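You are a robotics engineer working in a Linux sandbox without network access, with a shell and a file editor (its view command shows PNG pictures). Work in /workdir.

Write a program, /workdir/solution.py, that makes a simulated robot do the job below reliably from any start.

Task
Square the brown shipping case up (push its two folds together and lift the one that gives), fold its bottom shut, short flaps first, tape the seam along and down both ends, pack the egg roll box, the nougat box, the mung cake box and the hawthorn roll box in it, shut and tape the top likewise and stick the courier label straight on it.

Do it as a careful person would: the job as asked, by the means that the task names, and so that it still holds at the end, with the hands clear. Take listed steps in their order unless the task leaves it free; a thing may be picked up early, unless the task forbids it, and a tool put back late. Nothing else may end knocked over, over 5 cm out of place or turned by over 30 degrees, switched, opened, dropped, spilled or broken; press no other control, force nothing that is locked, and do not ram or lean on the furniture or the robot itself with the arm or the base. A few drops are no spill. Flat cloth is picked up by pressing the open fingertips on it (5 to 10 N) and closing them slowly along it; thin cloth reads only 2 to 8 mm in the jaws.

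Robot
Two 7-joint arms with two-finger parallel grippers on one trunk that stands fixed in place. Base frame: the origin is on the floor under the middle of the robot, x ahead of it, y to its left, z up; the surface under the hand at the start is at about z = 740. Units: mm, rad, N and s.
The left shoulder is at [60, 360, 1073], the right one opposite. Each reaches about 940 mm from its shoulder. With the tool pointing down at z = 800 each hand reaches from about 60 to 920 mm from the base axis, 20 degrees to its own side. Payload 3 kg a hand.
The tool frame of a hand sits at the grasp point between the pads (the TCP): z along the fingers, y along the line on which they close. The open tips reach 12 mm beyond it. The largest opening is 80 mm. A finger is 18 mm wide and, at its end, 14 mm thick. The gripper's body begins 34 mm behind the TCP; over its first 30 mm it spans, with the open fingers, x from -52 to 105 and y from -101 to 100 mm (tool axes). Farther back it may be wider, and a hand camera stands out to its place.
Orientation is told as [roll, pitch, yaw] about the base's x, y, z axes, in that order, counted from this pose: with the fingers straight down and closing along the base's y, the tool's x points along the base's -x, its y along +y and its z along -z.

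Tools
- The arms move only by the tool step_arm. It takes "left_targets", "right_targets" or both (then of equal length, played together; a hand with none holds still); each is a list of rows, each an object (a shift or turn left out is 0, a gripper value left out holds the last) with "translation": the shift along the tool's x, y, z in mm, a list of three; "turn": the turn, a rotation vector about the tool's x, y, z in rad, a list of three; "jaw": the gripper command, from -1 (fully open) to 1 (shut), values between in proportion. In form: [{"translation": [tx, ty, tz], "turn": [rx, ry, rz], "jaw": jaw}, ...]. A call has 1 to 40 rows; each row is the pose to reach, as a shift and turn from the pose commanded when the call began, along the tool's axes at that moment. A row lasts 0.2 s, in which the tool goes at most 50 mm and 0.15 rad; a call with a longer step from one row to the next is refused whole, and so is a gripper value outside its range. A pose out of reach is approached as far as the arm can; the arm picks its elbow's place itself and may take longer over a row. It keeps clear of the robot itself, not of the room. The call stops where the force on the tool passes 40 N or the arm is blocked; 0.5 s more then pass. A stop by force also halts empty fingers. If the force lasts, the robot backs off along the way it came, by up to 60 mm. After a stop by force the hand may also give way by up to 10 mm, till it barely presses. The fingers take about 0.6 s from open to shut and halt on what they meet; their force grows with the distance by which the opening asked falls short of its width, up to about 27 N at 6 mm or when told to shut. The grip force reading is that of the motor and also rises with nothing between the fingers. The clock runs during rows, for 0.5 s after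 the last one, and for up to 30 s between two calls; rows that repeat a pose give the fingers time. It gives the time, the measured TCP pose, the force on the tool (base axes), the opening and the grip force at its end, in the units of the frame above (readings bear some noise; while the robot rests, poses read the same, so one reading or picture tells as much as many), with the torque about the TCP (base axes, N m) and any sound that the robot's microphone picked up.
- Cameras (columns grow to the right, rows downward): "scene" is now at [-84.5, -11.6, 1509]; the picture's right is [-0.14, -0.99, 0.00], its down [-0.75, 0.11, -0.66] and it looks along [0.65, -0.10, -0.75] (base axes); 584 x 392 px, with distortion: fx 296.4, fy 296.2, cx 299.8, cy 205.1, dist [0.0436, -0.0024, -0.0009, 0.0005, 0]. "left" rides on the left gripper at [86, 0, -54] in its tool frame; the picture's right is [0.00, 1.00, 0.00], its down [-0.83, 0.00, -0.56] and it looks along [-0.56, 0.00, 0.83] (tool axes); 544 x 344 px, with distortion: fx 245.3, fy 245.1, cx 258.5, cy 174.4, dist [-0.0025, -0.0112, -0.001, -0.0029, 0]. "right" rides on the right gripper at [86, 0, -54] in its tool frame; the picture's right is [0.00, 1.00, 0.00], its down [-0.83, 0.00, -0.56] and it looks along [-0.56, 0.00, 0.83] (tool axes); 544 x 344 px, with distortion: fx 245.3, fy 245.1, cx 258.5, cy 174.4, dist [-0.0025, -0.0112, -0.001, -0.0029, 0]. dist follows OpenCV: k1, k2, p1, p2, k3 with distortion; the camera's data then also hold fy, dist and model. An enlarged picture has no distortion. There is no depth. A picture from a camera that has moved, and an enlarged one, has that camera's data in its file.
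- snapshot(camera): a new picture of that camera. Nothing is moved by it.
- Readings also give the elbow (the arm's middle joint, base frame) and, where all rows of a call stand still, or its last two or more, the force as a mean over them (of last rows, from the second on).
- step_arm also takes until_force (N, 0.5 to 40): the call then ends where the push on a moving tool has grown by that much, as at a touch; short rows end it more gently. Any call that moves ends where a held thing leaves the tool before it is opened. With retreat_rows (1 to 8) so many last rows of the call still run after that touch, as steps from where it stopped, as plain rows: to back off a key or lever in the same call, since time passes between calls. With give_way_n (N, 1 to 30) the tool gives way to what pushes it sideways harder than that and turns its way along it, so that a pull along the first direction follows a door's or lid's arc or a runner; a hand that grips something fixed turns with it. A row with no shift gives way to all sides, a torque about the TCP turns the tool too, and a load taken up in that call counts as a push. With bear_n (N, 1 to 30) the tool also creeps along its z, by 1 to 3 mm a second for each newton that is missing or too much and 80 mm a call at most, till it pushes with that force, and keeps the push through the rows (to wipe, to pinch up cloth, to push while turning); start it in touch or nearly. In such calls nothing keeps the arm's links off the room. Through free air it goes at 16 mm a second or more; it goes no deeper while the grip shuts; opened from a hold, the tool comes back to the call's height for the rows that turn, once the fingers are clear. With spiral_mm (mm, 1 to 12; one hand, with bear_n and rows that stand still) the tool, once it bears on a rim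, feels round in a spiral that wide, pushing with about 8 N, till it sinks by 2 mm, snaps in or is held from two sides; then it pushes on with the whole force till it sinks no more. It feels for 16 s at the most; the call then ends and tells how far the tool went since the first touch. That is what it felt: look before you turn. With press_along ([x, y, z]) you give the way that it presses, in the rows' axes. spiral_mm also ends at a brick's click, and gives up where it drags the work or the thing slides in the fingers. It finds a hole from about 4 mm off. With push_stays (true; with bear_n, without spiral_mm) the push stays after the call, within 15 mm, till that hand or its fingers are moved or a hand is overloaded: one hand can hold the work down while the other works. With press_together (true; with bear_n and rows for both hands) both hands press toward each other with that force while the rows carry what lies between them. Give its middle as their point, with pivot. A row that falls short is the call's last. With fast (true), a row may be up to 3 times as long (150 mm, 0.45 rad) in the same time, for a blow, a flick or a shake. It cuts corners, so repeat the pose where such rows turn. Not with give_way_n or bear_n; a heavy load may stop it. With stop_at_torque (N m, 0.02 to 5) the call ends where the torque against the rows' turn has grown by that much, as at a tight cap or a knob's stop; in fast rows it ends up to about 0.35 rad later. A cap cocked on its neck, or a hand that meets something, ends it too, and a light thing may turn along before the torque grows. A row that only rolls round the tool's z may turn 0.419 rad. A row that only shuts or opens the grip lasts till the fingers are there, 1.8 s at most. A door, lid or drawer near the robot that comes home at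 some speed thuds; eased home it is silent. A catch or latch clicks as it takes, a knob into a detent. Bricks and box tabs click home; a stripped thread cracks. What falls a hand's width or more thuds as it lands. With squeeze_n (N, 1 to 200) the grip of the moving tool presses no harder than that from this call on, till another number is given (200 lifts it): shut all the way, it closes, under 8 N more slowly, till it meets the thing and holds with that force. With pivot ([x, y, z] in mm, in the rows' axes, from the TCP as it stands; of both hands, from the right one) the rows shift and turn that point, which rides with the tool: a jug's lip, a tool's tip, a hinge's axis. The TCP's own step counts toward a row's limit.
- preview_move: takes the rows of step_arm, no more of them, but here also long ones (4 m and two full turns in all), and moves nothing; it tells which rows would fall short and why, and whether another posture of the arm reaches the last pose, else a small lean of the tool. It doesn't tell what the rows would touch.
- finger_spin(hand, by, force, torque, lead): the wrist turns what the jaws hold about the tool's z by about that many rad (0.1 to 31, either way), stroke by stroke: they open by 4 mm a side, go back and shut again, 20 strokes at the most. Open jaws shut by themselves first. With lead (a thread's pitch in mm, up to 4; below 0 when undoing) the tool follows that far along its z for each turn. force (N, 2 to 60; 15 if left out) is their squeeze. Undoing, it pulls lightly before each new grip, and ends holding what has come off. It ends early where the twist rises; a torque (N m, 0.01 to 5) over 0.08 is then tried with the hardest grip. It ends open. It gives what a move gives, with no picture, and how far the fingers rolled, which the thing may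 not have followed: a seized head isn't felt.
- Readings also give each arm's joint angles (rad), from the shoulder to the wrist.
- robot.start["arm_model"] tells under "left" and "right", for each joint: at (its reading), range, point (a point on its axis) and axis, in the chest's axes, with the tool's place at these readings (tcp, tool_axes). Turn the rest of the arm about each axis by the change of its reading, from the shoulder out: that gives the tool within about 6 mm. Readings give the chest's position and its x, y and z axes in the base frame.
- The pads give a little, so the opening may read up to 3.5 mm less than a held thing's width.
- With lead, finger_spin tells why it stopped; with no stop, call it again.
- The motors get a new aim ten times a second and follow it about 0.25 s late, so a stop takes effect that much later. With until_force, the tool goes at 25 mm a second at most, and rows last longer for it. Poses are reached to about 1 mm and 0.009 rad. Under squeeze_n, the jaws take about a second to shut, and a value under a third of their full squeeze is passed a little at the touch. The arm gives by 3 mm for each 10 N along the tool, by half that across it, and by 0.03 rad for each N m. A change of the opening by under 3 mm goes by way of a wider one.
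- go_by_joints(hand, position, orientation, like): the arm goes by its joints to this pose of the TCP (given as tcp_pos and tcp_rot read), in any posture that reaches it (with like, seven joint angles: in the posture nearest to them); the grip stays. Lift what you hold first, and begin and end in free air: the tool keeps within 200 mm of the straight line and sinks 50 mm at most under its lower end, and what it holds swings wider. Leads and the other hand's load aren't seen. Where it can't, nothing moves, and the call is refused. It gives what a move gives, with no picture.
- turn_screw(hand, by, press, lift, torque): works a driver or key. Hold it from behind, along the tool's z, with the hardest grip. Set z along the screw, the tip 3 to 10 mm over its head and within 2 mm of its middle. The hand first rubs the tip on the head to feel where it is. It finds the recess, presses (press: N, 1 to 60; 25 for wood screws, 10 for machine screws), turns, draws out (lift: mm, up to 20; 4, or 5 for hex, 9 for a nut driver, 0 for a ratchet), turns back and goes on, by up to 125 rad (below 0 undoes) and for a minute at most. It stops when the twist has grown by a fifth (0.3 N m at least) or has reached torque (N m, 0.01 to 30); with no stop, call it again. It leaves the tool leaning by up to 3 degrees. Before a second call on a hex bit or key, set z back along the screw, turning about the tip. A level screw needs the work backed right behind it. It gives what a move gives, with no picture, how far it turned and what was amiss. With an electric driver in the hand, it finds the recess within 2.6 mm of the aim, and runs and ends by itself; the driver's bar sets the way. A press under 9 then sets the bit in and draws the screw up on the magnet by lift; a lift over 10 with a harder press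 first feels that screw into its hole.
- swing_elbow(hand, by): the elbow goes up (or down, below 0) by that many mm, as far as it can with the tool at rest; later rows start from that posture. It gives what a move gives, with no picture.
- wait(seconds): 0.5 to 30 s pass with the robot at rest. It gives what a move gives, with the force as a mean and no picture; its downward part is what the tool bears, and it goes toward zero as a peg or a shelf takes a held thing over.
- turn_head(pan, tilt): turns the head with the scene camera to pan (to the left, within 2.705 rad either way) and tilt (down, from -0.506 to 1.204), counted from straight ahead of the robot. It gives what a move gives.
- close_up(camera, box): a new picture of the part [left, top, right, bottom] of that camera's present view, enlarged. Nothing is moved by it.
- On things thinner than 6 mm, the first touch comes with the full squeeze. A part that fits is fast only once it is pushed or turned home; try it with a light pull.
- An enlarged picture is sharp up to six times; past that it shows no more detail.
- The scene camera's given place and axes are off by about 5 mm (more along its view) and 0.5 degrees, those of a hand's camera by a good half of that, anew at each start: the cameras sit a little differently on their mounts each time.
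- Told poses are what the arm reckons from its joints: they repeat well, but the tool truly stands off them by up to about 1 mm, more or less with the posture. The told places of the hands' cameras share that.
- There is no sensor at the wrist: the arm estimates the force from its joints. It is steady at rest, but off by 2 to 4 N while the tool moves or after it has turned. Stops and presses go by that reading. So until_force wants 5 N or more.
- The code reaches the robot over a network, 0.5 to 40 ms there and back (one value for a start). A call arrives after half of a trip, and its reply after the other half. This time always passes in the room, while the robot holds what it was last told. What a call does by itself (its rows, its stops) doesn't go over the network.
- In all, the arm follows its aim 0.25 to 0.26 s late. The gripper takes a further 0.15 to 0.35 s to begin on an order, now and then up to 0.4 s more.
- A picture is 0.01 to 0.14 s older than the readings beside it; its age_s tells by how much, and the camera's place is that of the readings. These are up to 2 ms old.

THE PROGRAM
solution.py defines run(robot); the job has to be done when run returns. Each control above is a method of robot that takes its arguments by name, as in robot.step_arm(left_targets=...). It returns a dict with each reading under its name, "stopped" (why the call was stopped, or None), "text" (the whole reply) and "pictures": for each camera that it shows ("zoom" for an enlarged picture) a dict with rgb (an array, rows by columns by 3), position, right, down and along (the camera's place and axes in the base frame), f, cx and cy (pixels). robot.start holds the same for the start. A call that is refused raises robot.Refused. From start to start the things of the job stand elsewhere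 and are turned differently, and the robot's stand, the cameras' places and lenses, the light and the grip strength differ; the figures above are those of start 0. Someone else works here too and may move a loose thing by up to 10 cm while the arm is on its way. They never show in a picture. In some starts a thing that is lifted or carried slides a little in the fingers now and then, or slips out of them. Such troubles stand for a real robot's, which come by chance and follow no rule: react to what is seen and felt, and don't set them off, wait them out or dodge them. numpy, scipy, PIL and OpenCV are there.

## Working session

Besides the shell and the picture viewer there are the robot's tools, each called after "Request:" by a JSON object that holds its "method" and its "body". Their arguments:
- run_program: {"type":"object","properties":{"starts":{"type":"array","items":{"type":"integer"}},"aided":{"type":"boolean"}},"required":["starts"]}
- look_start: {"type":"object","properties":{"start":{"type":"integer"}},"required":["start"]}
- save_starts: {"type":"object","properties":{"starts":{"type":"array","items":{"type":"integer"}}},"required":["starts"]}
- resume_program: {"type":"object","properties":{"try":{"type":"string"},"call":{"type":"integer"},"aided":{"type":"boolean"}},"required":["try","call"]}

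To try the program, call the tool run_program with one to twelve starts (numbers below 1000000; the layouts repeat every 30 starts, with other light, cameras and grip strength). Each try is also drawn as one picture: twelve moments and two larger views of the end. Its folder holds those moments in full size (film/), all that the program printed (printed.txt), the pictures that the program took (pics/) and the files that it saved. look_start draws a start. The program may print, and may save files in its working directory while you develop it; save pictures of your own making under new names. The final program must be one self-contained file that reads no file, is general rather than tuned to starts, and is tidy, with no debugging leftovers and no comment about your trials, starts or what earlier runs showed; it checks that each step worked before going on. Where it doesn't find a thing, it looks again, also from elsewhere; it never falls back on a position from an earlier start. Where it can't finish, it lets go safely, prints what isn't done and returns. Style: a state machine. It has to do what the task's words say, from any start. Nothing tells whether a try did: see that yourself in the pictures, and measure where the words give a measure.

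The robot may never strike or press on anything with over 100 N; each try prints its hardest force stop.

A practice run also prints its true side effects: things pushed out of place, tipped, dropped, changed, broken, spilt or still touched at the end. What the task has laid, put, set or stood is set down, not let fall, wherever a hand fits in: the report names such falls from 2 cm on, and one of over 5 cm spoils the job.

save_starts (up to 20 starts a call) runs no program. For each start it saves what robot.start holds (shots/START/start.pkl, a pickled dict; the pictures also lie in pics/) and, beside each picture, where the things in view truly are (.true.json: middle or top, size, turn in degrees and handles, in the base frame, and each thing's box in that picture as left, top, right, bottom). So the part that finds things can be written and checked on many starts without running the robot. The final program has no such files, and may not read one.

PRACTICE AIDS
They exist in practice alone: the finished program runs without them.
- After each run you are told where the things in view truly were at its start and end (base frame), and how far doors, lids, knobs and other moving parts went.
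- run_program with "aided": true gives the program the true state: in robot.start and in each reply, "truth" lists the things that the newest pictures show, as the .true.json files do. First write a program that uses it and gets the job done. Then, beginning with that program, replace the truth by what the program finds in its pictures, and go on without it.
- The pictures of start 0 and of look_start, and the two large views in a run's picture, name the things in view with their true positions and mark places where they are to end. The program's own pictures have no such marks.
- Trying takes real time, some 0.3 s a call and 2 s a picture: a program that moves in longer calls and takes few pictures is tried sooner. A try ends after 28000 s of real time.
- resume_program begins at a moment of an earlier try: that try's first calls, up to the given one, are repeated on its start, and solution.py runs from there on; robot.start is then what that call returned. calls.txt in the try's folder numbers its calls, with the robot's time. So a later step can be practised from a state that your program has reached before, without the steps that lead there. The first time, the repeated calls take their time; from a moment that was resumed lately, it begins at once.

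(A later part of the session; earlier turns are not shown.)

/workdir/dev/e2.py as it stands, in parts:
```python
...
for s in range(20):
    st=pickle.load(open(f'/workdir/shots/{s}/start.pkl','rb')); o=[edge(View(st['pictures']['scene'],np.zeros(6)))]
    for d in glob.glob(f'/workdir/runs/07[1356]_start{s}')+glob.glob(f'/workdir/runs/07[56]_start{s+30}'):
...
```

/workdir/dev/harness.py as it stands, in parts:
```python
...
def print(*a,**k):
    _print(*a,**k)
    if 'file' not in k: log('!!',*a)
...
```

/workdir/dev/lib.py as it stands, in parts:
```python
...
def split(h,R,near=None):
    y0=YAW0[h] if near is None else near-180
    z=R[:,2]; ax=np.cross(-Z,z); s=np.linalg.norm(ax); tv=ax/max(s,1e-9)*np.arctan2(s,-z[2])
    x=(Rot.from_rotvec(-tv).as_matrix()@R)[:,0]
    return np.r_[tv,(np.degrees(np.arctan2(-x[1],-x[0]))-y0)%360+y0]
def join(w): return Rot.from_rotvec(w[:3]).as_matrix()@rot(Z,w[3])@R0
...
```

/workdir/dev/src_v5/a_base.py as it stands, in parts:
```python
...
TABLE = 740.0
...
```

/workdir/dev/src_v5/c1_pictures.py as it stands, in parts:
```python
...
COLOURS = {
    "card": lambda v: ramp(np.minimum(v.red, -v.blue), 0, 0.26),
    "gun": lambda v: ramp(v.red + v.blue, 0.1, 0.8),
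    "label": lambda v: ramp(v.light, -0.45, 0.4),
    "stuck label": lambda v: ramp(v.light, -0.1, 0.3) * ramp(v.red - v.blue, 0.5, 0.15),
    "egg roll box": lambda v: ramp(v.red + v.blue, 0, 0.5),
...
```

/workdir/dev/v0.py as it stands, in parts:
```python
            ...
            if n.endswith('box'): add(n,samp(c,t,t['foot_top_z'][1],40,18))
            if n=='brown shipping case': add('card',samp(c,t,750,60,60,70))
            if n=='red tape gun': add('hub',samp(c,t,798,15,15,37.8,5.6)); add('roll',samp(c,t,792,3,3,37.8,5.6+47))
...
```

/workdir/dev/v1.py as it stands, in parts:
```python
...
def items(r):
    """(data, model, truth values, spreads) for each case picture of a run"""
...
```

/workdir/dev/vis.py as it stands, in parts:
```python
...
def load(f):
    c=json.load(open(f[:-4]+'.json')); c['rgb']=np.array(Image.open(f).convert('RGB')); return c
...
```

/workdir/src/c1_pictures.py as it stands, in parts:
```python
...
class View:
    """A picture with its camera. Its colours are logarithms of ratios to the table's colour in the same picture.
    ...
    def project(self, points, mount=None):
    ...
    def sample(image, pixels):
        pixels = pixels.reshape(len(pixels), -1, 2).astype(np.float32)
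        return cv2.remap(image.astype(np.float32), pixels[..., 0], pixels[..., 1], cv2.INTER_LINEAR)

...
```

```bash
cd /workdir; cat src/c2_eyes.py src/d_moves.py
```

```text
# ---------------------------------------------------------------- eyes

class Eyes:
    """Finds the things of the job by fitting their outlines to pictures."""

    def __init__(self, arms):
        self.arms = arms
        self.mounts = {camera: np.zeros(6) for camera in ("scene", *HANDS)}
        self.calibrated = False
        self.overview = None

    def snapshot(self, camera):
        return View(self.arms.robot.snapshot(camera=camera)["pictures"][camera], self.mounts[camera])

    def close_up(self, point, width):
        """The part of the head's view that is about width mm wide around a point."""
        whole = self.overview = self.overview or self.snapshot("scene")
        half = np.minimum(np.array([1 / 2, 1 / 3]) * width * whole.picture["f"] / whole.depth(point), whole.size / 2 - 1)
        centre = np.clip(whole.project(point), half, whole.size - 1 - half)
        reply = self.arms.robot.close_up(camera="scene", box=[int(v) for v in (*(centre - half), *(centre + half))])
        return View(reply["pictures"]["zoom"], self.mounts["scene"])

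    def from_above(self, hand, point, towards, height, distance=170):
        """Takes a hand's camera to a height over the table, short of a point and looking towards it."""
        way = heading(towards)
        self.arms.travel(**{hand: (at_height(point, TABLE + height - 54) - (distance - 86) * way, tool_axes(-UP, -way), 80)})
        return self.snapshot(hand)

    def lookouts(self, hand, point, width, bearings):
        """Views of a part of the table: the head's, and for as long as more are wanted, a hand's from several sides."""
        yield self.close_up(point, width)
        for towards in bearings:
            view = self.from_above(hand, point, towards, 430)
            self.arms.rest(hand)
            yield view

    @staticmethod
    def find(views, colour, model, starts, spread, reach, step, turns, enough):
        """The best fit from several starts in the first view that shows enough of the outline, or None."""
        for view in views:
            fits = [fit([view], colour, model, search(view, colour, model, start, reach, step, turns), spread, 1.4 * step)
                    for start in starts]
            values, share = max(fits, key=lambda result: result[1])
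            if share >= enough:
                return values
        return None

    def calibrate(self, blank):
        """Learns how the three cameras truly sit from their views of the flat case."""
        views = [self.close_up(blank.middle, 750)]
        for hand, bearings in (("right", (0, 170)), ("left", (-20,))):
            views += [self.from_above(hand, blank.middle, towards, 360) for towards in bearings]
            self.arms.rest(hand)
        _, share = fit(views, "card", tube_shape, [*blank.point(-75)[:2], blank.angle, 2], [40, 40, 15, 0.1], 25,
                       list(self.mounts.values()))
        self.calibrated = share > 0.7
        if not self.calibrated:
            for mount in self.mounts.values():
                mount[:] = 0

    def table_edge(self):
        """How far ahead the table begins, or None."""
        x = np.arange(180, 520, 3)
        grid = np.array([[[ahead, aside, TABLE] for aside in range(-300, 251, 10)] for ahead in x], float)
        for view in self.lookouts("right", np.array([350, -25, TABLE]), 900, (180,)):
            table = view.sample(COLOURS["table"](view), view.project(grid)).mean(axis=1)
            steps = np.convolve(table, np.repeat([1, -1], 6) / 6, "valid")
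            if steps.max() > 0.25:
                return x[steps.argmax() + 6]
        return None

    # ------------------------------------------------------------ the case

    def lying_case(self, slopes):
        """The flat or opened case, by the middle of the wall that it lies on, or None."""
        values = self.find(self.lookouts("right", np.array([490, -200, TABLE + 40]), 950, (0, 50)), "card", tube_shape,
                           [[490, -130, -90, slope] for slope in slopes], [40, 40, 15, 0.1 if slopes == [2] else 12],
                           (220, 260), 15, range(-72, 73, 8), 0.75)
        return None if values is None else Place(values[:2], values[2], slope=values[3])

    def has_moved(self, case):
        """Whether the head sees card beyond the outline of the flat case."""
        view = self.close_up(case.point(75), 750)
        solids = tube_shape([*case.middle[:2], case.angle, 2])
        weights, normals = view.outline(solids, 5)
        points = weights @ np.vstack(solids)
        beyond = view.project(points) + normals * 10 * view.picture["f"] / view.depth(points)[:, None]
        return np.mean(view.sample(COLOURS["card"](view), beyond) > 0.6) > 0.1

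    def standing_case(self, rim, flaps, near, hands_free=True):
        """The standing case with its flaps at about one of the given sets of angles, or None."""
        point = near.point(height=rim / 2 + 20)
        views = self.lookouts("right", point, 750, (75, 30) if hands_free else ())
        values = self.find(views, "card", lambda v: case_shape(v, rim),
                           [[*near.middle[:2], near.angle, 0, 0, *angles] for angles in flaps],
                           [40, 40, 15, 2, 3] + [10] * 4, 135, 12, range(-40, 41, 8), 0.72)
        return None if values is None else Place(values[:2], values[2], rim=rim, flaps=values[5:])

    def held_case(self, case):
        """The case whose flaps the left hand holds down, seen past that hand by the right one, or None."""
        views = (self.from_above("right", CASE_SPOT.middle, towards, case.rim + 240, 270) for towards in (85, 100))
        values = self.find(views, "card", lambda v: case_shape(v, case.rim), [[*case.middle[:2], case.angle, 0, 0, *SHUT]],
                           [15, 15, 6, 2, 3] + [0.5] * 4, 16, 8, (-6, -3, 0, 3, 6), 0.5)
        self.arms.rest("right")
        return None if values is None else Place(values[:2], values[2], rim=case.rim, flaps=np.array(SHUT))

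    def upright_case(self, near):
        """The open, upright case, or None. Bottom up it would have the same outline, but show its tape."""
        case = self.standing_case(RIM_UPRIGHT, [OPEN], near)
        return None if not case or self.seam_is_taped(Place(case.middle, case.angle, rim=RIM_BOTTOM_UP), ()) else case

    @staticmethod
    def shows_tape(view, line, across):
        """Whether the card is redder to both sides of a line of points, all along it, than farther out."""
        def redness(offsets):
            return view.sample(view.red, view.project(line[:, None] + np.outer(offsets, across))).mean(axis=1)

        bare = redness((-58, -50, 50, 58))
        return min(np.mean(redness(side * np.array([4, 6, 8])) > bare + 0.04) for side in (-1, 1)) >= 0.75

    def seam_is_taped(self, case, bearings=(60, 100)):
        seam = np.array([case.point(along, 0, case.rim + CARD / 2) for along in range(-95, 96, 10)])
        return any(self.shows_tape(view, seam, case.across)
                   for view in self.lookouts("right", case.point(height=case.rim), 500, bearings))

    def end_is_taped(self, case, hand):
        """Whether tape runs down the end of the case that is on a hand's side."""
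        leg = np.array([case.point(SIDE[hand] * HALF_LONG, 0, case.rim - depth) for depth in range(9, 34, 3)])
        view = self.from_above(hand, leg[0], 90 * SIDE[hand] - 15, case.rim + 150, 165)
        self.arms.rest(hand)
        return self.shows_tape(view, leg, case.across)

    # ------------------------------------------------------------ the gun, the boxes and the label

    def gun(self, near=None):
        """The gun, face up (1) or down (-1); with near, as the right hand sees it from where it is."""
        def shape(face):
            return lambda values: gun_shape(values, face)

        if near:
            values = self.find([self.snapshot("right")], "gun", shape(near.face), [[*near.middle[:2], near.angle]],
                               [30, 30, 15], 48, 8, range(-18, 19, 6), 0.6)
            return None if values is None else Place(values[:2], values[2], face=near.face)
        for centre, bearings in (([520, -520], (0, -25)), ([520, -80], (30, 60))):
            for view in self.lookouts("right", at_height(centre, TABLE), 800, bearings):
                for face in (1, -1):
                    values = self.find([view], "gun", shape(face), [[*centre, 0]], [30, 30, 15], 280, 10,
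                                       range(-175, 180, 7), 0.75)
                    if values is not None:
                        return Place(values[:2], wrap(values[2]), face=face)
        return None

    def handle(self):
        """The slope of the held gun's handle against the tool's x axis and its place on the z axis, or None."""
        picture = self.arms.robot.snapshot(camera="right")["pictures"]["right"]
        rgb = cv2.GaussianBlur(picture["rgb"].astype(np.float32), (0, 0), 1)
        logs = np.log(rgb + 8)
        rows, middle = np.arange(30, 310, 4), int(picture["cx"])
        # A part of the handle that has come too close to the lens shows black.
        light = logs[rows, middle, 0]
        rows = rows[light > light.max() - 1][1:55]
        redness = (2 * logs[..., 0] - logs[..., 1] - logs[..., 1:].max(axis=2))[rows]
        typical = np.median(redness[:, middle - 20:middle + 20], axis=1, keepdims=True)
        if len(rows) < 6 or np.median(typical) < 0.6:
            return None
        widths = 0
        for half in (np.s_[:, middle:], np.s_[:, middle - 1::-1]):
            # Each edge lies where red falls most steeply against green, near the end of the red run.
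            run = np.cumprod(redness[half] > 0.6 * typical, axis=1).sum(axis=1, keepdims=True)
            fall = np.maximum(-np.diff((rgb[rows, :, 0] - rgb[rows, :, 1])[half]), 0)
            columns = np.arange(fall.shape[1]) + 1
            weights = (fall * (np.abs(columns - 1 - run) <= 5)) ** 4 + 1e-9
            widths = widths + weights @ columns / weights.sum(axis=1)
        line = theilslopes(widths, rows, method="joint")
        ends = rows[[0, -1]]
        rays = picture["along"] + np.outer((ends - picture["cy"]) / picture["f"], picture["down"])
        points = picture["position"] + rays * (21.2 * picture["f"] / (line.slope * ends + line.intercept))[:, None]
        p, axes = self.arms.pose("right")
        x, _, z = ((points - p) @ axes).T
        slope, height = np.polyfit(x, z, 1)
        return np.array([np.degrees(np.arctan(slope)), height])

    def box(self, name, near=None):
        """A box that lies flat or on its side; with near, as the left hand sees it from where it is."""
        height = BOXES[name][0]
        sizes, spread = [(48, height), (height, 48)], [20, 20, 15, 2.5, 0.3, 0.3]
        if near:
            values = self.find([self.snapshot("left")], name, box_shape,
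                               [[*near.middle[:2], near.angle, 7, *size] for size in sizes], spread,
                               42, 6, range(-20, 21, 10), 0.6)
        else:
            for centre, bearings in (([570, 190], (0, -30)), ([520, -100], (-20,))):
                values = self.find(self.lookouts("left", at_height(centre, TABLE), 800, bearings), name, box_shape,
                                   [[*centre, 0, 7, *size] for size in sizes], spread, 300, 10, range(0, 180, 15), 0.62)
                if values is not None:
                    break
        return None if values is None else Place(values[:2], values[2], foot=values[3], width=values[4], height=values[5])

    def is_packed(self, name, case):
        """Whether the left hand, from above the case, sees the box's colour within the walls."""
        view = self.snapshot("left")
        grid = np.array([[case.point(a, b, 50) for a in range(-104, 105, 4)] for b in range(-68, 69, 4)])
        return (view.sample(COLOURS[name](view), view.project(grid)) > 0.5).sum() * 4 * 4 > 700

    def label(self, near=None):
        """The label on its feeder, pointing away from its free end; with near, as the right hand sees it."""
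        if near:
            values = self.find([self.snapshot("right")], "label", label_shape, [[*near.middle[:2], near.angle, FEEDER_TOP]],
                               [20, 20, 15, 0.5], 36, 6, range(-20, 21, 10), 0.7)
        else:
            values = self.find(self.lookouts("right", np.array([730, -90, TABLE + FEEDER_TOP]), 750, (20, 50)), "label",
                               label_shape, [[730, -90, 0, FEEDER_TOP]], [20, 20, 15, 0.5], (210, 240), 10,
                               range(-60, 61, 15), 0.85)
        return None if values is None else Place(values[:2], values[2])

    def stuck_label(self, case):
        """The label on top of the case, or None."""
        top = case.rim + CARD / 2
        values = self.find(self.lookouts("right", case.point(0, 38, top), 450, (30, 80)), "stuck label", label_shape,
                           [[*case.point(0, 20)[:2], case.angle, top]], [20, 20, 15, 0.5], 70, 7, range(-90, 90, 12), 0.7)
        return None if values is None else Place(values[:2], values[2])


# ---------------------------------------------------------------- hand poses

def spoke(case, angle):
    """Direction in the lying case's cross-section, at an angle up from its long axis."""
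    return case.along * cos(angle) + UP * sin(angle)


def clamp_poses(point, angle, roll, tilt, half):
    """Both hands' poses with the fingertips on the case's ends, half mm to either side of point.

    The cameras are rolled from straight up towards the far side, the wrists tilted towards the cameras."""
    along = heading(angle)
    camera = UP * cos(roll) + np.cross(UP, along) * sin(roll)
    corner = 8 * np.sign(tilt)
    poses = {}
    for hand in HANDS:
        inward = -SIDE[hand] * along
        axes = tool_axes(inward * cos(tilt) - camera * sin(tilt), camera)
        poses[hand] = point - inward * half + corner * camera - axes @ [corner, 0, 12], axes, 30
    return poses


def both(steps):
    """Turns a list of pairs of poses into a path for each hand."""
    return {hand: [step[hand] for step in steps] for hand in HANDS}


def against_flap(hinge, out, angle, radius, axes, outline, clear=0.0, face=1):
    """TCP at which a finger just touches a flap, the first point of its outline being radius mm from the hinge.

    The flap's angle counts inward from upright; face is 1 for its outer face and -1 for its inner one."""
    along = UP * cos(angle) - out * sin(angle)
    normal = face * (out * cos(angle) + UP * sin(angle))
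    points = np.vstack([np.linspace(p, q, 20) for p, q in zip(outline, outline[1:])]) @ axes.T
    offsets = points - points[0]
    depth = (offsets @ normal)[offsets @ along + radius <= FLAP].min()
    return hinge + along * radius + normal * (CARD / 2 + clear - depth) - points[0]


def spread_long(case, hand, angle, clear=0.0, above=0.0):
    """Pose with the fingertips on the inner face of the hand's long flap."""
    out = SIDE[hand] * case.across
    axes = tool_axes(leaning(out, np.interp(angle, [-20, 0], [12, 16])), out)
    hinge = case.point(height=case.rim) + out * HALF_SHORT
    return against_flap(hinge, out, angle, 52, axes, [[8, 0, 12], [-8, 0, 12]], clear, -1) + above * UP, axes, 40


def fold_long(case, hand, angle, clear=0.0, above=0.0):
    """Pose with the fingertips on the outer face of the hand's long flap."""
    shift, gap, tilt, radius = (45, 80, 25, 70) if hand == "left" else (-50, 40, 30, 58)
    out = SIDE[hand] * case.across
    axes = tool_axes(leaning(out, np.interp(angle, [-35, -8, 22], [0, 0.6 * tilt, tilt])), out)
    hinge = case.point(shift, height=case.rim) + out * HALF_SHORT
    outline = [[-8, 0, 12], [8, 0, 12], [-8, 0, 12], [-9, 0, 10], [-9, 0, -34]]
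    p = against_flap(hinge, out, angle, np.interp(angle, [30, 80], [63, radius]), axes, outline, clear)
    return p + above * UP, axes, gap


def at_short(case, hand, angle, face, clear=0.0, above=0.0):
    """Pose with the inner finger on the hand's short flap."""
    out = SIDE[hand] * case.along
    axes = tool_axes(leaning(out, np.interp(angle, [0, 60], [0, 16])), SIDE[hand] * case.across)
    gap = 50 if face < 0 else np.interp(angle, [0, 60], [20, 80])
    pad, back = gap / 2, gap / 2 + 13
    outline = np.array([[0, pad, 12], [0, back, 12]] if face < 0 else
                       [[0, back, 12], [0, pad, 12], [0, back, 12], [0, back + 1, 0], [0, back + 12, -34]])
    outline[:, 1] *= np.sign(axes[:, 1] @ -out)
    hinge = case.point(height=case.rim - SHORT_FLAP_DROP) + out * HALF_LONG
    p = against_flap(hinge, out, angle, np.interp(angle, [-20, 0], [56, 50]), axes, outline, clear, face)
    return p + above * UP, axes, gap


def hold_top(case, hand, height, along, across, yaw=0.0, tilt=25.0, gap=80):
    """Pose of a hand that leans to its own side, the middle between its fingertips at a place over the shut flaps."""
    out = turn(UP, yaw) @ case.across * SIDE[hand]
    axes = tool_axes(leaning(out, tilt), out)
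    return case.point(along, across, case.rim + CARD / 2 + height) - axes @ [8, 0, 12], axes, gap


def gun_pose(case, along, height, lean, reach=ROLLER_REACH):
    """Pose of the right hand with the gun's roller over the seam and its handle leaning ahead."""
    handle = UP * cos(lean) + case.along * sin(lean)
    behind = UP * sin(lean) - case.along * cos(lean)
    roller = case.point(along, 0, case.rim + CARD / 2 + height)
    return roller + reach * handle + ROLLER_LEAD * behind, tool_axes(-case.across, handle)


def gun_grip(gun, above=0.0):
    return gun.point(*GUN_GRIP) + above * UP, tool_axes(-UP, -gun.along)


def slid(pose, slide):
    """The pose in which the hand holds a thing as it would in the given one, had the thing not slid in the fingers."""
    axes = pose[1] @ turn([0, 1, 0], slide[0])
    return pose[0] - slide[1] * axes[:, 2], axes


def box_grip(box, above=0.0, fingers=None):
    """Pose of the left hand on a box. It leans as it must in the case, unless the fingers' direction is given."""
    camera = heading(wrap(box.angle - 100, 180) + 100)
    return (box.point(height=np.clip(box.foot, 0, 8) + box.height - 2 + above),
            tool_axes(leaning(-camera, 15) if fingers is None else fingers, camera))


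def clear_of_feeder(pose, label):
    """Tilts a grip so as to raise that end of the gripper's body which is over the label's feeder, if one is."""
    p, axes = pose
    for side in (-1, 1) if label else ():
        end = p + side * 100 * axes[:, 1] - label.point(38)
        if max(abs(end @ label.along), abs(end @ label.across)) < 85:
            return p, axes @ turn([1, 0, 0], -8 * side)
    return pose


def box_in_case(case, name, width=48.0, height=38.0):
    """Pose of the left hand with a box just above its place in the case."""
    _, along, lean, beneath = BOXES[name]
    tip = turn(case.across, lean)
    middle = case.point(along, 0, 10 + beneath + height / 2 * cos(lean) + width / 2 * abs(sin(lean)))
    return middle + tip @ UP * (height / 2 - 2), tip @ tool_axes(leaning(case.across, 15), -case.across)


def stretched_fingers(box):
    """The direction in which the left hand's fingers reach a box that is too far for the usual grip, else None."""
    p, axes = box_grip(box)
    away = at_height(p - SHOULDER["left"], 0)
    if np.linalg.norm(away - at_height(210 * axes[:, 2], 0)) > 775:
        return leaning(-unit(away), np.clip((np.linalg.norm(away) - 765) / 3.6, 0, 18))
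    return None


def label_grip(label, bend, gap, depth=14.0, clear=0.0):
    """Pose with the lower pad under the label's free end, which is bent up and lies depth mm within the fingers."""
    axes = tool_axes(leaning(-label.along, 30), -label.across)
    normal = label.along * sin(60) + UP * cos(60)
    end = label.point(-15 - 30 * cos(bend), 0, FEEDER_TOP + 33 * sin(bend))
    return end + axes[:, 2] * (depth - 12) + normal * (gap / 2 - clear), axes, gap


def label_over(case, slope, above=0.0, back=0.0):
    """Pose in which the held label rises at a slope from the place of its free end on the far flap."""
    axes = tool_axes(leaning(case.along, 28), case.across)
    free_end = case.point(back - LABEL_LENGTH / 2, 38, case.rim + CARD / 2 + above)
    return free_end + 59.5 * (case.along * cos(slope) + UP * sin(slope)) - 27 * axes[:, 2], axes
```

```bash
cd /workdir; cat src/c1_pictures.py; cat dev/b.sh; cat dev/harness.py 2>/dev/null | head -150; ls dev
```

```text
# ---------------------------------------------------------------- pictures

def ramp(value, low, high):
    return np.clip((value - low) / (high - low), 0, 1)


# How much each pixel of a view looks like a thing, from 0 to 1.
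COLOURS = {
    "table": lambda v: ramp(np.hypot(v.red, v.blue), 0.16, 0.06) * ramp(v.light, -0.6, -0.2),
    "card": lambda v: ramp(np.minimum(v.red, -v.blue), 0, 0.26),
    "gun": lambda v: ramp(v.red + v.blue, 0.1, 0.8),
    "label": lambda v: ramp(v.light, -0.45, 0.4),
    "stuck label": lambda v: ramp(v.light, -0.1, 0.3) * ramp(v.red - v.blue, 0.5, 0.15),
    "egg roll box": lambda v: ramp(v.red + v.blue, 0, 0.5),
    "nougat box": lambda v: ramp(v.blue, 0.1, 0.45),
    "mung cake box": lambda v: np.minimum.reduce([ramp(v.red - v.blue, -0.5, 0.1), ramp(v.blue, -0.1, -0.5),
                                                  ramp(v.red, 0.1, -0.2)]),
    "hawthorn roll box": lambda v: ramp(v.blue, -0.45, -1.1) * ramp(v.red, -0.2, 0.1),
}


class View:
    """A picture with its camera. Its colours are logarithms of ratios to the table's colour in the same picture.

    The mount is how far the camera truly sits off its given place: a shift and a turn in its own axes."""

    def __init__(self, picture, mount):
        self.picture = picture
        self.mount = mount
        self.size = np.array(picture["rgb"].shape[1::-1])
        self.axes = np.c_[picture["right"], picture["down"], picture["along"]]
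        logs = np.log(cv2.GaussianBlur(picture["rgb"].astype(np.float32), (0, 0), 0.6) + 8)
        logs -= self.table_colour(logs)
        self.red, self.blue, self.light = logs[..., 0] - logs[..., 1], logs[..., 2] - logs[..., 1], logs.max(axis=2)

    def table_colour(self, logs):
        x, y = np.mgrid[310:900:8, -750:450:8].reshape(2, -1)
        pixels = self.project(np.c_[x, y, np.full(len(x), TABLE)])
        column, row = pixels[self.shows(pixels)].astype(int).T
        samples = logs[row, column] if len(row) > 50 else logs.reshape(-1, 3)
        cast = samples[:, ::2] - samples[:, 1:2]
        usual = np.array([-0.07, -0.05])
        for width in (0.18, 0.08, 0.05):
            distance = np.linalg.norm(cast - usual, axis=1)
            alike = distance < max(width, np.percentile(distance, 5))
            usual = np.median(cast[alike], axis=0)
        return np.median(samples[alike], axis=0)

    def depth(self, points):
        return np.maximum((points - self.picture["position"]) @ self.axes[:, 2], 20)

    def project(self, points, mount=None):
        mount, lens = self.mount if mount is None else mount, self.picture
        own = (points - lens["position"]) @ self.axes - mount[:3]
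        own = own - np.cross(np.radians(mount[3:]), own)
        x, y = np.moveaxis(own[..., :2] / np.maximum(own[..., 2:], 20), -1, 0)
        k1, k2, p1, p2, _ = lens.get("dist", np.zeros(5))
        r2 = np.minimum(x * x + y * y, 2.5)
        scale = 1 + r2 * (k1 + r2 * k2)
        return np.stack([lens["cx"] + lens["f"] * (x * scale + 2 * p1 * x * y + p2 * (r2 + 2 * x * x)),
                         lens["cy"] + lens.get("fy", lens["f"]) * (y * scale + 2 * p2 * x * y + p1 * (r2 + 2 * y * y))], -1)

    def shows(self, pixels):
        return ((pixels >= 2) & (pixels < self.size - 2)).all(axis=-1)

    @staticmethod
    def sample(image, pixels):
        pixels = pixels.reshape(len(pixels), -1, 2).astype(np.float32)
        return cv2.remap(image.astype(np.float32), pixels[..., 0], pixels[..., 1], cv2.INTER_LINEAR)

    def outline(self, solids, spacing):
        """Points on the outline of convex solids, as weights on their corners, and the outward normals there."""
        corners = np.vstack(solids)
        pixels = self.project(corners).astype(np.float32)
        firsts = np.cumsum([0] + [len(solid) for solid in solids])
        hulls = [a + cv2.convexHull(pixels[a:b], returnPoints=False)[:, 0] for a, b in zip(firsts, firsts[1:])]
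        weights, normals, way = [], [], 0.0
        for hull in hulls:
            for i, j in zip(hull, np.roll(hull, -1)):
                side = pixels[j] - pixels[i]
                normal = np.array([side[1], -side[0]]) / max(np.linalg.norm(side), 1e-6)
                length = np.linalg.norm(side) * self.depth(corners[i]) / self.picture["f"]
                for share in np.arange(way, length, spacing) / max(length, 1e-6):
                    beside = tuple(map(float, pixels[i] + share * side + 1.5 * normal))
                    if all(cv2.pointPolygonTest(pixels[other], beside, False) < 0 for other in hulls):
                        weights.append(np.bincount([i, j], [1 - share, share], len(corners)))
                        normals.append(normal)
                way = (way - length) % spacing
        return np.reshape(weights, (-1, len(corners))), np.reshape(normals, (-1, 2))

    def edges(self, image, solids, reach):
        """Where the image steps down within reach mm of the outline: weights, normals, pixels, and the share found."""
        weights, normals = self.outline(solids, 5)
        points = weights @ np.vstack(solids)
        pixels = self.project(points)
        shown = self.shows(pixels)
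        if shown.sum() < 8:
            return weights[:0], normals[:0], pixels[:0], 0.0
        weights, normals, pixels = weights[shown], normals[shown], pixels[shown]
        width = max(1.5, reach * self.picture["f"] / self.depth(points).mean())
        offsets = np.arange(-int(4 * width), int(4 * width) + 1) / 4
        places = pixels[:, None] + offsets[:, None] * normals[:, None]
        step = sum(self.sample(image, places - d * normals[:, None]) - self.sample(image, places + d * normals[:, None])
                   for d in (0.7, 1.5)) / 2
        best = (step * (1 - 0.3 * (offsets / width) ** 2)).argmax(axis=1)
        rows = np.arange(len(best))
        good = (step[rows, best] > 0.25) & self.shows(places[rows, best]) & (np.abs(offsets[best]) < offsets[-1])
        return weights[good], normals[good], places[rows, best][good], good.sum() / max(shown.sum(), len(shown) / 2)


def search(view, colour, model, start, reach, step, turns):
    """The place near start at which a model's outline best borders a colour; values begin with x, y and angle."""
    scale = view.picture["f"] / view.depth(at_height(start, TABLE + 50))
    image = cv2.GaussianBlur(COLOURS[colour](view), (0, 0), max(0.5, step * scale / 2.5))
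    x, y = (np.arange(-int(r / step), int(r / step) + 1) * step for r in np.broadcast_to(reach, 2))
    shifts = np.stack(np.meshgrid(x, y, [0.0]), -1).reshape(-1, 1, 3)
    best = -np.inf, None
    for by in turns:
        values = np.array(start, float)
        values[2] += by
        solids = model(values)
        weights, normals = view.outline(solids, 2 * step)
        points = weights @ np.vstack(solids) + shifts
        pixels = view.project(points)
        aside = normals * (0.8 * step * view.picture["f"] / view.depth(points))[..., None]
        scores = ((view.sample(image, pixels - aside) - view.sample(image, pixels + aside))
                  * view.shows(pixels + aside)).mean(axis=1)
        values[:2] += shifts[scores.argmax(), 0, :2]
        if scores.max() > best[0]:
            best = scores.max(), values
    return best[1]


def fit(views, colour, model, start, spread, reach, mounts=()):
    """Fits a model's outline to the edges of a colour; tells the values and the share of the outline that was found.

    Each value may differ from its start by about its spread. The given camera mounts are corrected along the way."""
    images = [COLOURS[colour](view) for view in views]
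    count = len(start)
    prior = np.r_[start, np.zeros(6 * len(mounts))]
    spread = np.r_[spread, [3, 3, 4, 0.4, 0.4, 0.4] * len(mounts)]
    values = np.concatenate([start, *mounts]).astype(float)
    for width in np.geomspace(reach, 3, 5):
        found = [view.edges(image, model(values[:count]), width) for view, image in zip(views, images)]

        def misses(trial):
            for mount, part in zip(mounts, trial[count:].reshape(-1, 6)):
                mount[:] = part
            corners = np.vstack(model(trial[:count]))
            off = np.concatenate([((view.project(weights @ corners) - pixels) * normals).sum(axis=1)
                                  for view, (weights, normals, pixels, _) in zip(views, found)])
            # Stray edges count for little.
            return np.r_[off / (1 + (3 * off / width) ** 2) ** 0.4 / 1.5, (trial - prior) / spread]

        values = least_squares(misses, values, x_scale=spread, max_nfev=12).x
        misses(values)
    return values[:count], min(view.edges(image, model(values[:count]), 3)[3] for view, image in zip(views, images))


# ---------------------------------------------------------------- shapes

def block(place, along, across, height):
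    return np.array([place.point(a, b, h) for a in along for b in across for h in height])


def sheet(edge, reach):
    """A piece of card that runs from an edge (two points) along a vector."""
    half = unit(np.cross(edge[1] - edge[0], reach)) * CARD / 2
    return np.array([end + part * reach + side * half for end in edge for part in (0, 1) for side in (-1, 1)])


def gun_shape(values, face=1):
    """The red parts of the gun: the hub of its roll and its handle. Face down (-1), its plate hides some of both."""
    gun = Place(values[:2], values[2])
    section = [(10.6 * side, 16 * up) for side in (-1, 1) for up in (-0.7, 0.7)] \
        + [(6.4 * side, 16 * up) for side in (-1, 1) for up in (-1, 1)]
    arc, front = (range(0, 360, 15), -60) if face > 0 else (range(-150, -29, 15), -72)
    return [np.array([gun.point(36 * cos(a), 36 * sin(a), 53) for a in arc]),
            np.array([gun.point(u, face * GUN_GRIP[1] + v, GUN_GRIP[2] + h) for u in (GUN_TAIL, front) for v, h in section])]


def label_shape(values):
    """Values: x, y, angle and height."""
    return [block(Place(values[:2], values[2]), (-LABEL_LENGTH / 2, LABEL_LENGTH / 2), (-LABEL_WIDTH / 2, LABEL_WIDTH / 2),
                  values[3:4])]


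def box_shape(values):
    """Values: x, y, angle, the height of its foot, its width and its height."""
    foot, width, height = values[3:]
    return [block(Place(values[:2], values[2]), (-46, 46), (-width / 2, width / 2), (foot, foot + height))]


def tube_shape(values):
    """The case lying on a long wall. Values: x and y of that wall's middle, angle and the slope of the ends."""
    tube = Place(values[:2], values[2])
    rise = 150 * (tube.along * cos(values[3]) + UP * sin(values[3]))
    ring = [tube.point(a, 0, CARD) + k * rise for a, k in ((-110, 0), (110, 0), (110, 1), (-110, 1))]
    solids = []
    for start, end, flaps in zip(ring, ring[1:] + ring[:1], ((LONG_FLAP_HALF, 126.5), (SHORT_FLAP_HALF, 122.7)) * 2):
        way = unit(end - start)
        middle = (start + end) / 2 + np.cross(tube.across, way) * CARD / 2
        for half, width in ((np.linalg.norm(end - start) / 2 + 1, 50.5), flaps):
            solids.append(sheet([middle + side * half * way - width * tube.across for side in (-1, 1)], 2 * width * tube.across))
    return solids


def case_shape(values, rim):
    """The standing case. Values: x, y, angle, shear of the ends, sway of the lower flaps, and the upper flaps' angles.

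    The flaps are the far, near, right and left ones; their angles count inward from upright."""
    case = Place(values[:2], values[2])
    slant = heading(values[2] + 90 + values[3])
    solids = [np.array([case.point(a * (HALF_LONG + 1), 0, h) + b * (HALF_SHORT + CARD / 2) * slant
                        for a in (-1, 1) for b in (-1, 1) for h in (rim - 101, rim - CARD / 2)])]
    for angle, side, is_long in zip(values[5:], (1, -1, 1, -1), (True, True, False, False)):
        out, way = (side * slant, LONG_FLAP_HALF * case.along) if is_long else (side * case.along, SHORT_FLAP_HALF * slant)
        hinge, drop = case.middle + out * (HALF_SHORT if is_long else HALF_LONG), 0 if is_long else SHORT_FLAP_DROP
        edge = np.array([hinge - way, hinge + way])
        solids.append(sheet(edge + (rim - drop) * UP, FLAP * (UP * cos(angle) - out * sin(angle))))
        if rim == RIM_BOTTOM_UP:
            solids.append(sheet(edge + (rim - 101 + drop) * UP, -FLAP * UP + (values[4] * case.across if is_long else 0)))
    return solids
#!/bin/bash
# b.sh FIRST LAST BASE [extra.py] : dev build
cd /workdir; cat src/*.py dev/harness.py $4 > solution.py; echo "FIRST,LAST,BASE='$1','$2',$3" >> solution.py; python3 -m py_compile solution.py && rm -rf __pycache__


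# ======================= dev harness
import pickle, sys, traceback, time
from PIL import Image
np.set_printoptions(precision=1,suppress=True,linewidth=200)
_log=open('log.txt','w')
def log(*a): print(*a,file=_log,flush=True)
_print=print
def print(*a,**k):
    _print(*a,**k)
    if 'file' not in k: log('!!',*a)
def log(*a): _print(*a,file=_log,flush=True)
SKIP={'f','call','_play','move','travel','swing','grip','run','<module>','squeezing','snapshot','close_up','lookouts','find','from_above','<genexpr>','<listcomp>','wrapped','<lambda>'}
class Tap:
    """counts and logs calls"""
    def __init__(s,robot,base): s.r=robot; s.n=base; s.start=robot.start; s.Refused=robot.Refused; s.T={}; s.now={}; s.job=None; s.last=robot.start
    def __getattr__(s,name):
        def f(**kw):
            try: r=getattr(s.r,name)(**kw)
            except s.Refused as e: log('!! REFUSED',name,e); raise
            s.n+=1
            fr=[x for x in traceback.extract_stack() if x.name not in SKIP][-1]
            if 'left_tcp_pos' in r:
                s.last=r
                hs=[h for h in HANDS if h+'_targets' in kw or kw.get('hand')==h]
                t=' '.join(f"{h[0].upper()}{np.array(r[h+'_tcp_pos'])} F{np.array(r.get(h+'_mean force') or r[h+'_force']).round()} g{r[h+'_finger_gap']:.1f} q{np.array(r[h+'_joint angles'])}" for h in hs)
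                if fr.name=='roll': t+=f" Tb{np.array(r['right_torque'])@CASE_SPOT.across*1000:.0f}"
                x=r.get('heard') or ''
                if r['stopped']: x+=' STOP '+r['stopped'][:130]
                if 'out of reach' in r['text']: x+=' REACH '+[l for l in r['text'].split('\n') if 'out of reach' in l][0][:170]
                log(f"{s.n} {fr.name}",' '.join(t.split()),x)
            if r.get('pictures') and name in('snapshot','close_up'):
                cam=next(iter(r['pictures']))
                pickle.dump({'pic':r['pictures'][cam],'truth':r.get('truth',[]),'cam':cam,'reading':{k:v for k,v in s.last.items() if k!='pictures'},'mounts':s.job.eyes.mounts},open(f'd{s.n:03d}_{fr.name}_{cam}.pkl','wb'))
                s.now={t['name'].replace('brown shipping ',''):t for t in r.get('truth',[])}
                for k,t in s.now.items():
                    o=s.T.get(k)
                    if o and 'centre' in t and not k.startswith('case ') and np.linalg.norm(np.subtract(t['centre'],o['centre']))>4: log(f"{s.n} MOVED {k} {o['centre']} {o.get('yaw')} -> {t['centre']} {t.get('yaw')} tilt {t.get('tilt')}")
                s.T.update(s.now)
            return r
        return f
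def spy(job,tap):
    shares=[]; real_fit=fit
    def logged(*a,**k):
        v,sh=real_fit(*a,**k); shares.append(round(float(sh),2)); return v,sh
    globals()['fit']=logged
    def truth(name,args,r):
        T=tap.now
        if 'case' in name and 'case' in T:
            t=T['case']; sh=lambda n:''.join(w[0] if w not in('back','bottom') else {'back':'b','bottom':'B'}[w] for w in n.split()[1:])
            txt=' '.join(f"{sh(n)}={x['now']:.0f}" for n,x in sorted(T.items()) if 'now' in x)
            if name=='lying_case' or t['tilt']<45: return np.r_[t['centre'][:2],t['yaw']],f"tilt{t['tilt']} "+txt
            w=next((T[n]['now'] for n in('case left wall','case right wall') if n in T),87.5)
            return np.r_[Place(t['centre'],t['yaw']).point(75*cos(w),(1 if t['centre'][2]>830 else -1)*76.75)[:2],t['yaw']],f"z{t['centre'][2]} "+txt
        if name=='gun' and 'red tape gun' in T: t=T['red tape gun']; return np.r_[Place(t['centre'],t['yaw']).point(37.8,9.1)[:2],t['yaw']],f"tilt{t['tilt']}"
        if name in('box','is_packed') and args[0] in T: t=T[args[0]]; return np.r_[t['centre'][:2],t['yaw']],f"tilt{t['tilt']} z{t['foot_top_z']}"
        if name=='handle' and 'red tape gun' in T: return None,str(T['red tape gun'])
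        if 'label' in name and 'courier label' in T: t=T['courier label']; return np.r_[t['centre'][:2],t['yaw']+90],f"tilt{t['tilt']} z{t['foot_top_z']}"
        return None,''
    for name in('calibrate','lying_case','has_moved','standing_case','held_case','seam_is_taped','end_is_taped','handle','gun','box','is_packed','label','stuck_label'):
        def wrapped(*a,_n=name,_f=getattr(job.eyes,name),**k):
            shares.clear(); r=_f(*a,**k); tv,txt=truth(_n,a,r)
            if isinstance(r,Place):
                o=f"{r.middle[:2]} {r.angle:.1f}"+''.join(f" {x}={np.round(r.__dict__[x],1)}" for x in('slope','flaps','foot','face') if x in r.__dict__)
                if tv is not None: o+=f" err{np.r_[r.middle[:2]-tv[:2],wrap(r.angle-tv[2],180)]}"
            else: o=f"{r} true{tv}"
            if _n=='calibrate': o=f"{job.eyes.calibrated} {job.eyes.mounts}"
            log(f"{tap.n} SEE {_n}",a[0] if a and isinstance(a[0],str) else '',' '.join(o.split()),shares,txt); return r
        setattr(job.eyes,name,wrapped)
    class Done(Exception): pass
    for name in job.STATES:
        def wrapped(_n=name,_f=getattr(job,name)):
            if _n==LAST: raise Done
            log('==',_n,'from call',tap.n,'t',tap.last.get('time_s')); return _f()
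        setattr(job,name,wrapped)
    return Done
def shot(job,tag,view): Image.fromarray(view.picture['rgb']).save(f'v{job.tap.n:03d}_{tag}.png')
def look_ends(job,case,z,tag):
    for hand in HANDS:
        end=case.point(SIDE[hand]*112)
        try: shot(job,tag+'_'+hand,job.eyes.from_above(hand,end,case.angle+(180 if hand=='right' else 0),z+150,240))
        except Setback as e: log('look_ends',e)
        job.arms.rest(hand)
def run(robot):
    tap=Tap(robot,BASE)
    if 'left_tcp_pos' not in robot.start: tap.start=tap.wait(seconds=.5)
    job=tap.job=Job(tap); job.tap=tap; Done=spy(job,tap); setup(job)
    try:
        job.run(FIRST); log('== end at call',tap.n,'t',tap.last.get('time_s'),dict(job.setbacks))
        finish(job)
    except Done: log('== stopped at call',tap.n)
    except Exception: log(traceback.format_exc())
    shot(job,'end',job.eyes.close_up(np.array([450,-170,820]),600)); log('END',tap.T.get('courier label'),tap.T.get('case'))
def setup(job): pass
def finish(job):
    if len(job.packed)==4: look_ends(job,LABEL_SPOT,60,'ends')
b.sh
clear.py
close_v1.py
e1.py
e10.py
e11.py
e12.py
e13.py
e14.py
e15.py
e16.py
e17.py
e18.py
e19.py
e2.py
e2b.py
e3.py
e4.py
e5.py
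e6.py
e7.py
e8.py
e9.py
ends.py
f.sh
h2.py
h3.py
harness.py
harness_v1.py
inhand.py
k1.py
k2.py
k3.py
k4.py
k5.py
kin.py
l.sh
lay.py
lib.py
lib0.py
mk.sh
mont.py
pm.py
r1.py
r2.py
r3.py
roll_v1.py
roll_v2.py
s.sh
show.sh
square_v1.py
src_v1
src_v2
src_v3
src_v4
src_v5
take.py
tape_v1.py
v0.py
v1.py
v2.py
v3.py
v4.py
v5.py
v6.py
v7.py
vis.py
x1.py
x10.py
x2.py
x3.py
x4.py
x5.py
x6.py
x6b.py
x7.py
x8.py
x9.py
y1.py
y2.py
```

```bash
cd /workdir; ls shots/18 shots/18/pics; cat > /tmp/t.py <<'E'
import json,glob,pickle,numpy as np
exec(''.join(open(f).read() for f in sorted(glob.glob('/workdir/src/*.py'))))
for s in range(20):
    st=pickle.load(open(f'shots/{s}/start.pkl','rb'))
    T={t['name']:t for t in json.load(open(glob.glob(f'shots/{s}/pics/*scene*.true.json')[0]))} if isinstance(json.load(open(glob.glob(f'shots/{s}/pics/*scene*.true.json')[0])),list) else None
    v=View(st['pictures']['scene'],np.zeros(6))
    x=np.arange(180,520,3); grid=np.array([[[a,b,TABLE] for b in range(-300,251,10)] for a in x],float)
    table=v.sample(COLOURS['table'](v),v.project(grid)).mean(axis=1); steps=np.convolve(table,np.repeat([1,-1],6)/6,'valid')
    if T is None: print(json.load(open(glob.glob(f'shots/{s}/pics/*scene*.true.json')[0])).keys()); break
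    print(s,x[steps.argmax()+6],round(steps.max(),2),*[f"{k.split()[0] if 'box' in k else k.split()[-1]}{np.round(t['centre'][:2]).astype(int)}/{t.get('yaw')}" for k,t in T.items() if 'centre' in t and ('box' in k or k in('courier label','red tape gun','brown shipping case'))])
E
python3 /tmp/t.py
```

```text
shots/18:
pics
start.pkl

shots/18/pics:
000_left.json
000_left.png
000_left.true.json
000_right.json
000_right.png
000_right.true.json
000_scene.json
000_scene.png
000_scene.true.json
dict_keys(['time_s', 'things'])
```

```bash
cd /workdir; cat > /tmp/t.py <<'E'
import json,glob,pickle,numpy as np
exec(''.join(open(f).read() for f in sorted(glob.glob('/workdir/src/*.py'))))
for s in range(20):
    st=pickle.load(open(f'shots/{s}/start.pkl','rb'))
    T={t['name']:t for t in json.load(open(f'shots/{s}/pics/000_scene.true.json'))['things']}
    v=View(st['pictures']['scene'],np.zeros(6))
    x=np.arange(180,520,3); grid=np.array([[[a,b,TABLE] for b in range(-300,251,10)] for a in x],float)
    table=v.sample(COLOURS['table'](v),v.project(grid)).mean(axis=1); steps=np.convolve(table,np.repeat([1,-1],6)/6,'valid')
    print(s,x[steps.argmax()+6],*[f"{k.split()[0][:3] if 'box' in k else k.split()[-1][:3]}{int(t['centre'][0])},{int(t['centre'][1])}/{int(t.get('yaw',0))}" for k,t in sorted(T.items()) if 'centre' in t and ('box' in k or k in('courier label','red tape gun','brown shipping case'))])
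print([k for k in T])
E
python3 /tmp/t.py
```

```text
0 249 cas445,-214/-74 lab695,-169/-65 egg613,237/-82 haw541,111/-83 mun624,119/-88 nou530,229/-87
1 306 cas487,-141/-67 lab725,-110/-82 egg569,226/-87 haw485,108/-88 mun569,108/-93 nou485,226/-92 gun534,-469/-11
2 300 lab756,-147/-98 egg758,6/149 haw708,141/148 mun660,72/143 nou805,75/144 gun550,-521/6
3 240 cas496,-64/-123 lab698,-9/-80 egg496,334/-109 haw374,256/-110 mun452,224/-115 nou418,365/-114
4 249 cas447,-212/-90 lab635,-163/-96 egg327,180/8 haw452,107/7 mun445,191/2 nou335,97/3 gun429,-558/3
5 309 cas491,-197/-79 lab691,-154/-82 egg652,170/-129 haw511,138/-130 mun574,82/-135 nou590,226/-134
6 297 lab686,-171/-77 egg805,77/-168 haw676,142/-169 mun688,59/-174 nou792,160/-173
7 294 cas496,-237/-54 lab689,-215/-82 egg513,72/149 haw462,207/148 mun415,138/143 nou560,141/144 gun508,-590/-1
8 294 cas519,-22/-129 lab763,-17/-62 egg610,275/59 haw746,325/58 mun676,373/53 nou679,228/54 gun552,-407/-26
9 345 cas579,-88/-106 lab824,-34/-109 egg605,164/88 haw698,275/87 mun615,282/82 nou688,157/83 gun605,-522/-1
10 261 lab678,-115/-95 egg633,158/-145 haw489,166/-146 mun533,95/-151 nou589,229/-150
11 249 lab719,-103/-95 egg665,208/-137 haw521,197/-138 mun575,133/-143 nou612,273/-142 gun503,-557/-13
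12 303 cas502,-144/-92 lab763,-51/-93 egg466,271/-29 haw522,138/-30 mun566,209/-35 nou421,200/-34
13 240 cas463,-182/-99 lab713,-46/-95 egg628,230/127 haw632,375/126 mun563,328/121 nou698,277/122
14 249 lab673,-94/-91 egg503,123/48 haw646,146/47 mun587,206/42 nou563,63/43
15 252 cas456,-35/-85 lab672,4/-101 egg571,351/-60 haw549,207/-61 mun624,245/-66 nou496,313/-65
16 231 cas475,-178/-97 lab662,-160/-90 egg624,137/-135 haw480,121/-136 mun536,58/-141 nou568,200/-140
17 303 cas544,-30/-98 lab712,-60/-90 egg593,333/9 haw719,262/8 mun710,345/3 nou602,249/4
18 405 cas609,-204/-84 lab824,-168/-60 egg659,253/-35 haw701,114/-36 mun752,180/-41 nou608,187/-40
19 249 cas437,-72/-100 lab670,0/-93 egg535,216/5 haw656,136/4 mun653,220/-1 nou539,132/0 gun513,-404/-22
['brown shipping case', 'egg roll box', 'brown shipping case inside', 'nougat box', 'mung cake box', 'hawthorn roll box', 'courier label', 'brown shipping case back top flap', 'brown shipping case front top flap', 'brown shipping case left top flap', 'brown shipping case back wall', 'brown shipping case left wall', 'green order tray', 'label feeder', 'shipping case leaflet', 'red tape gun']
```

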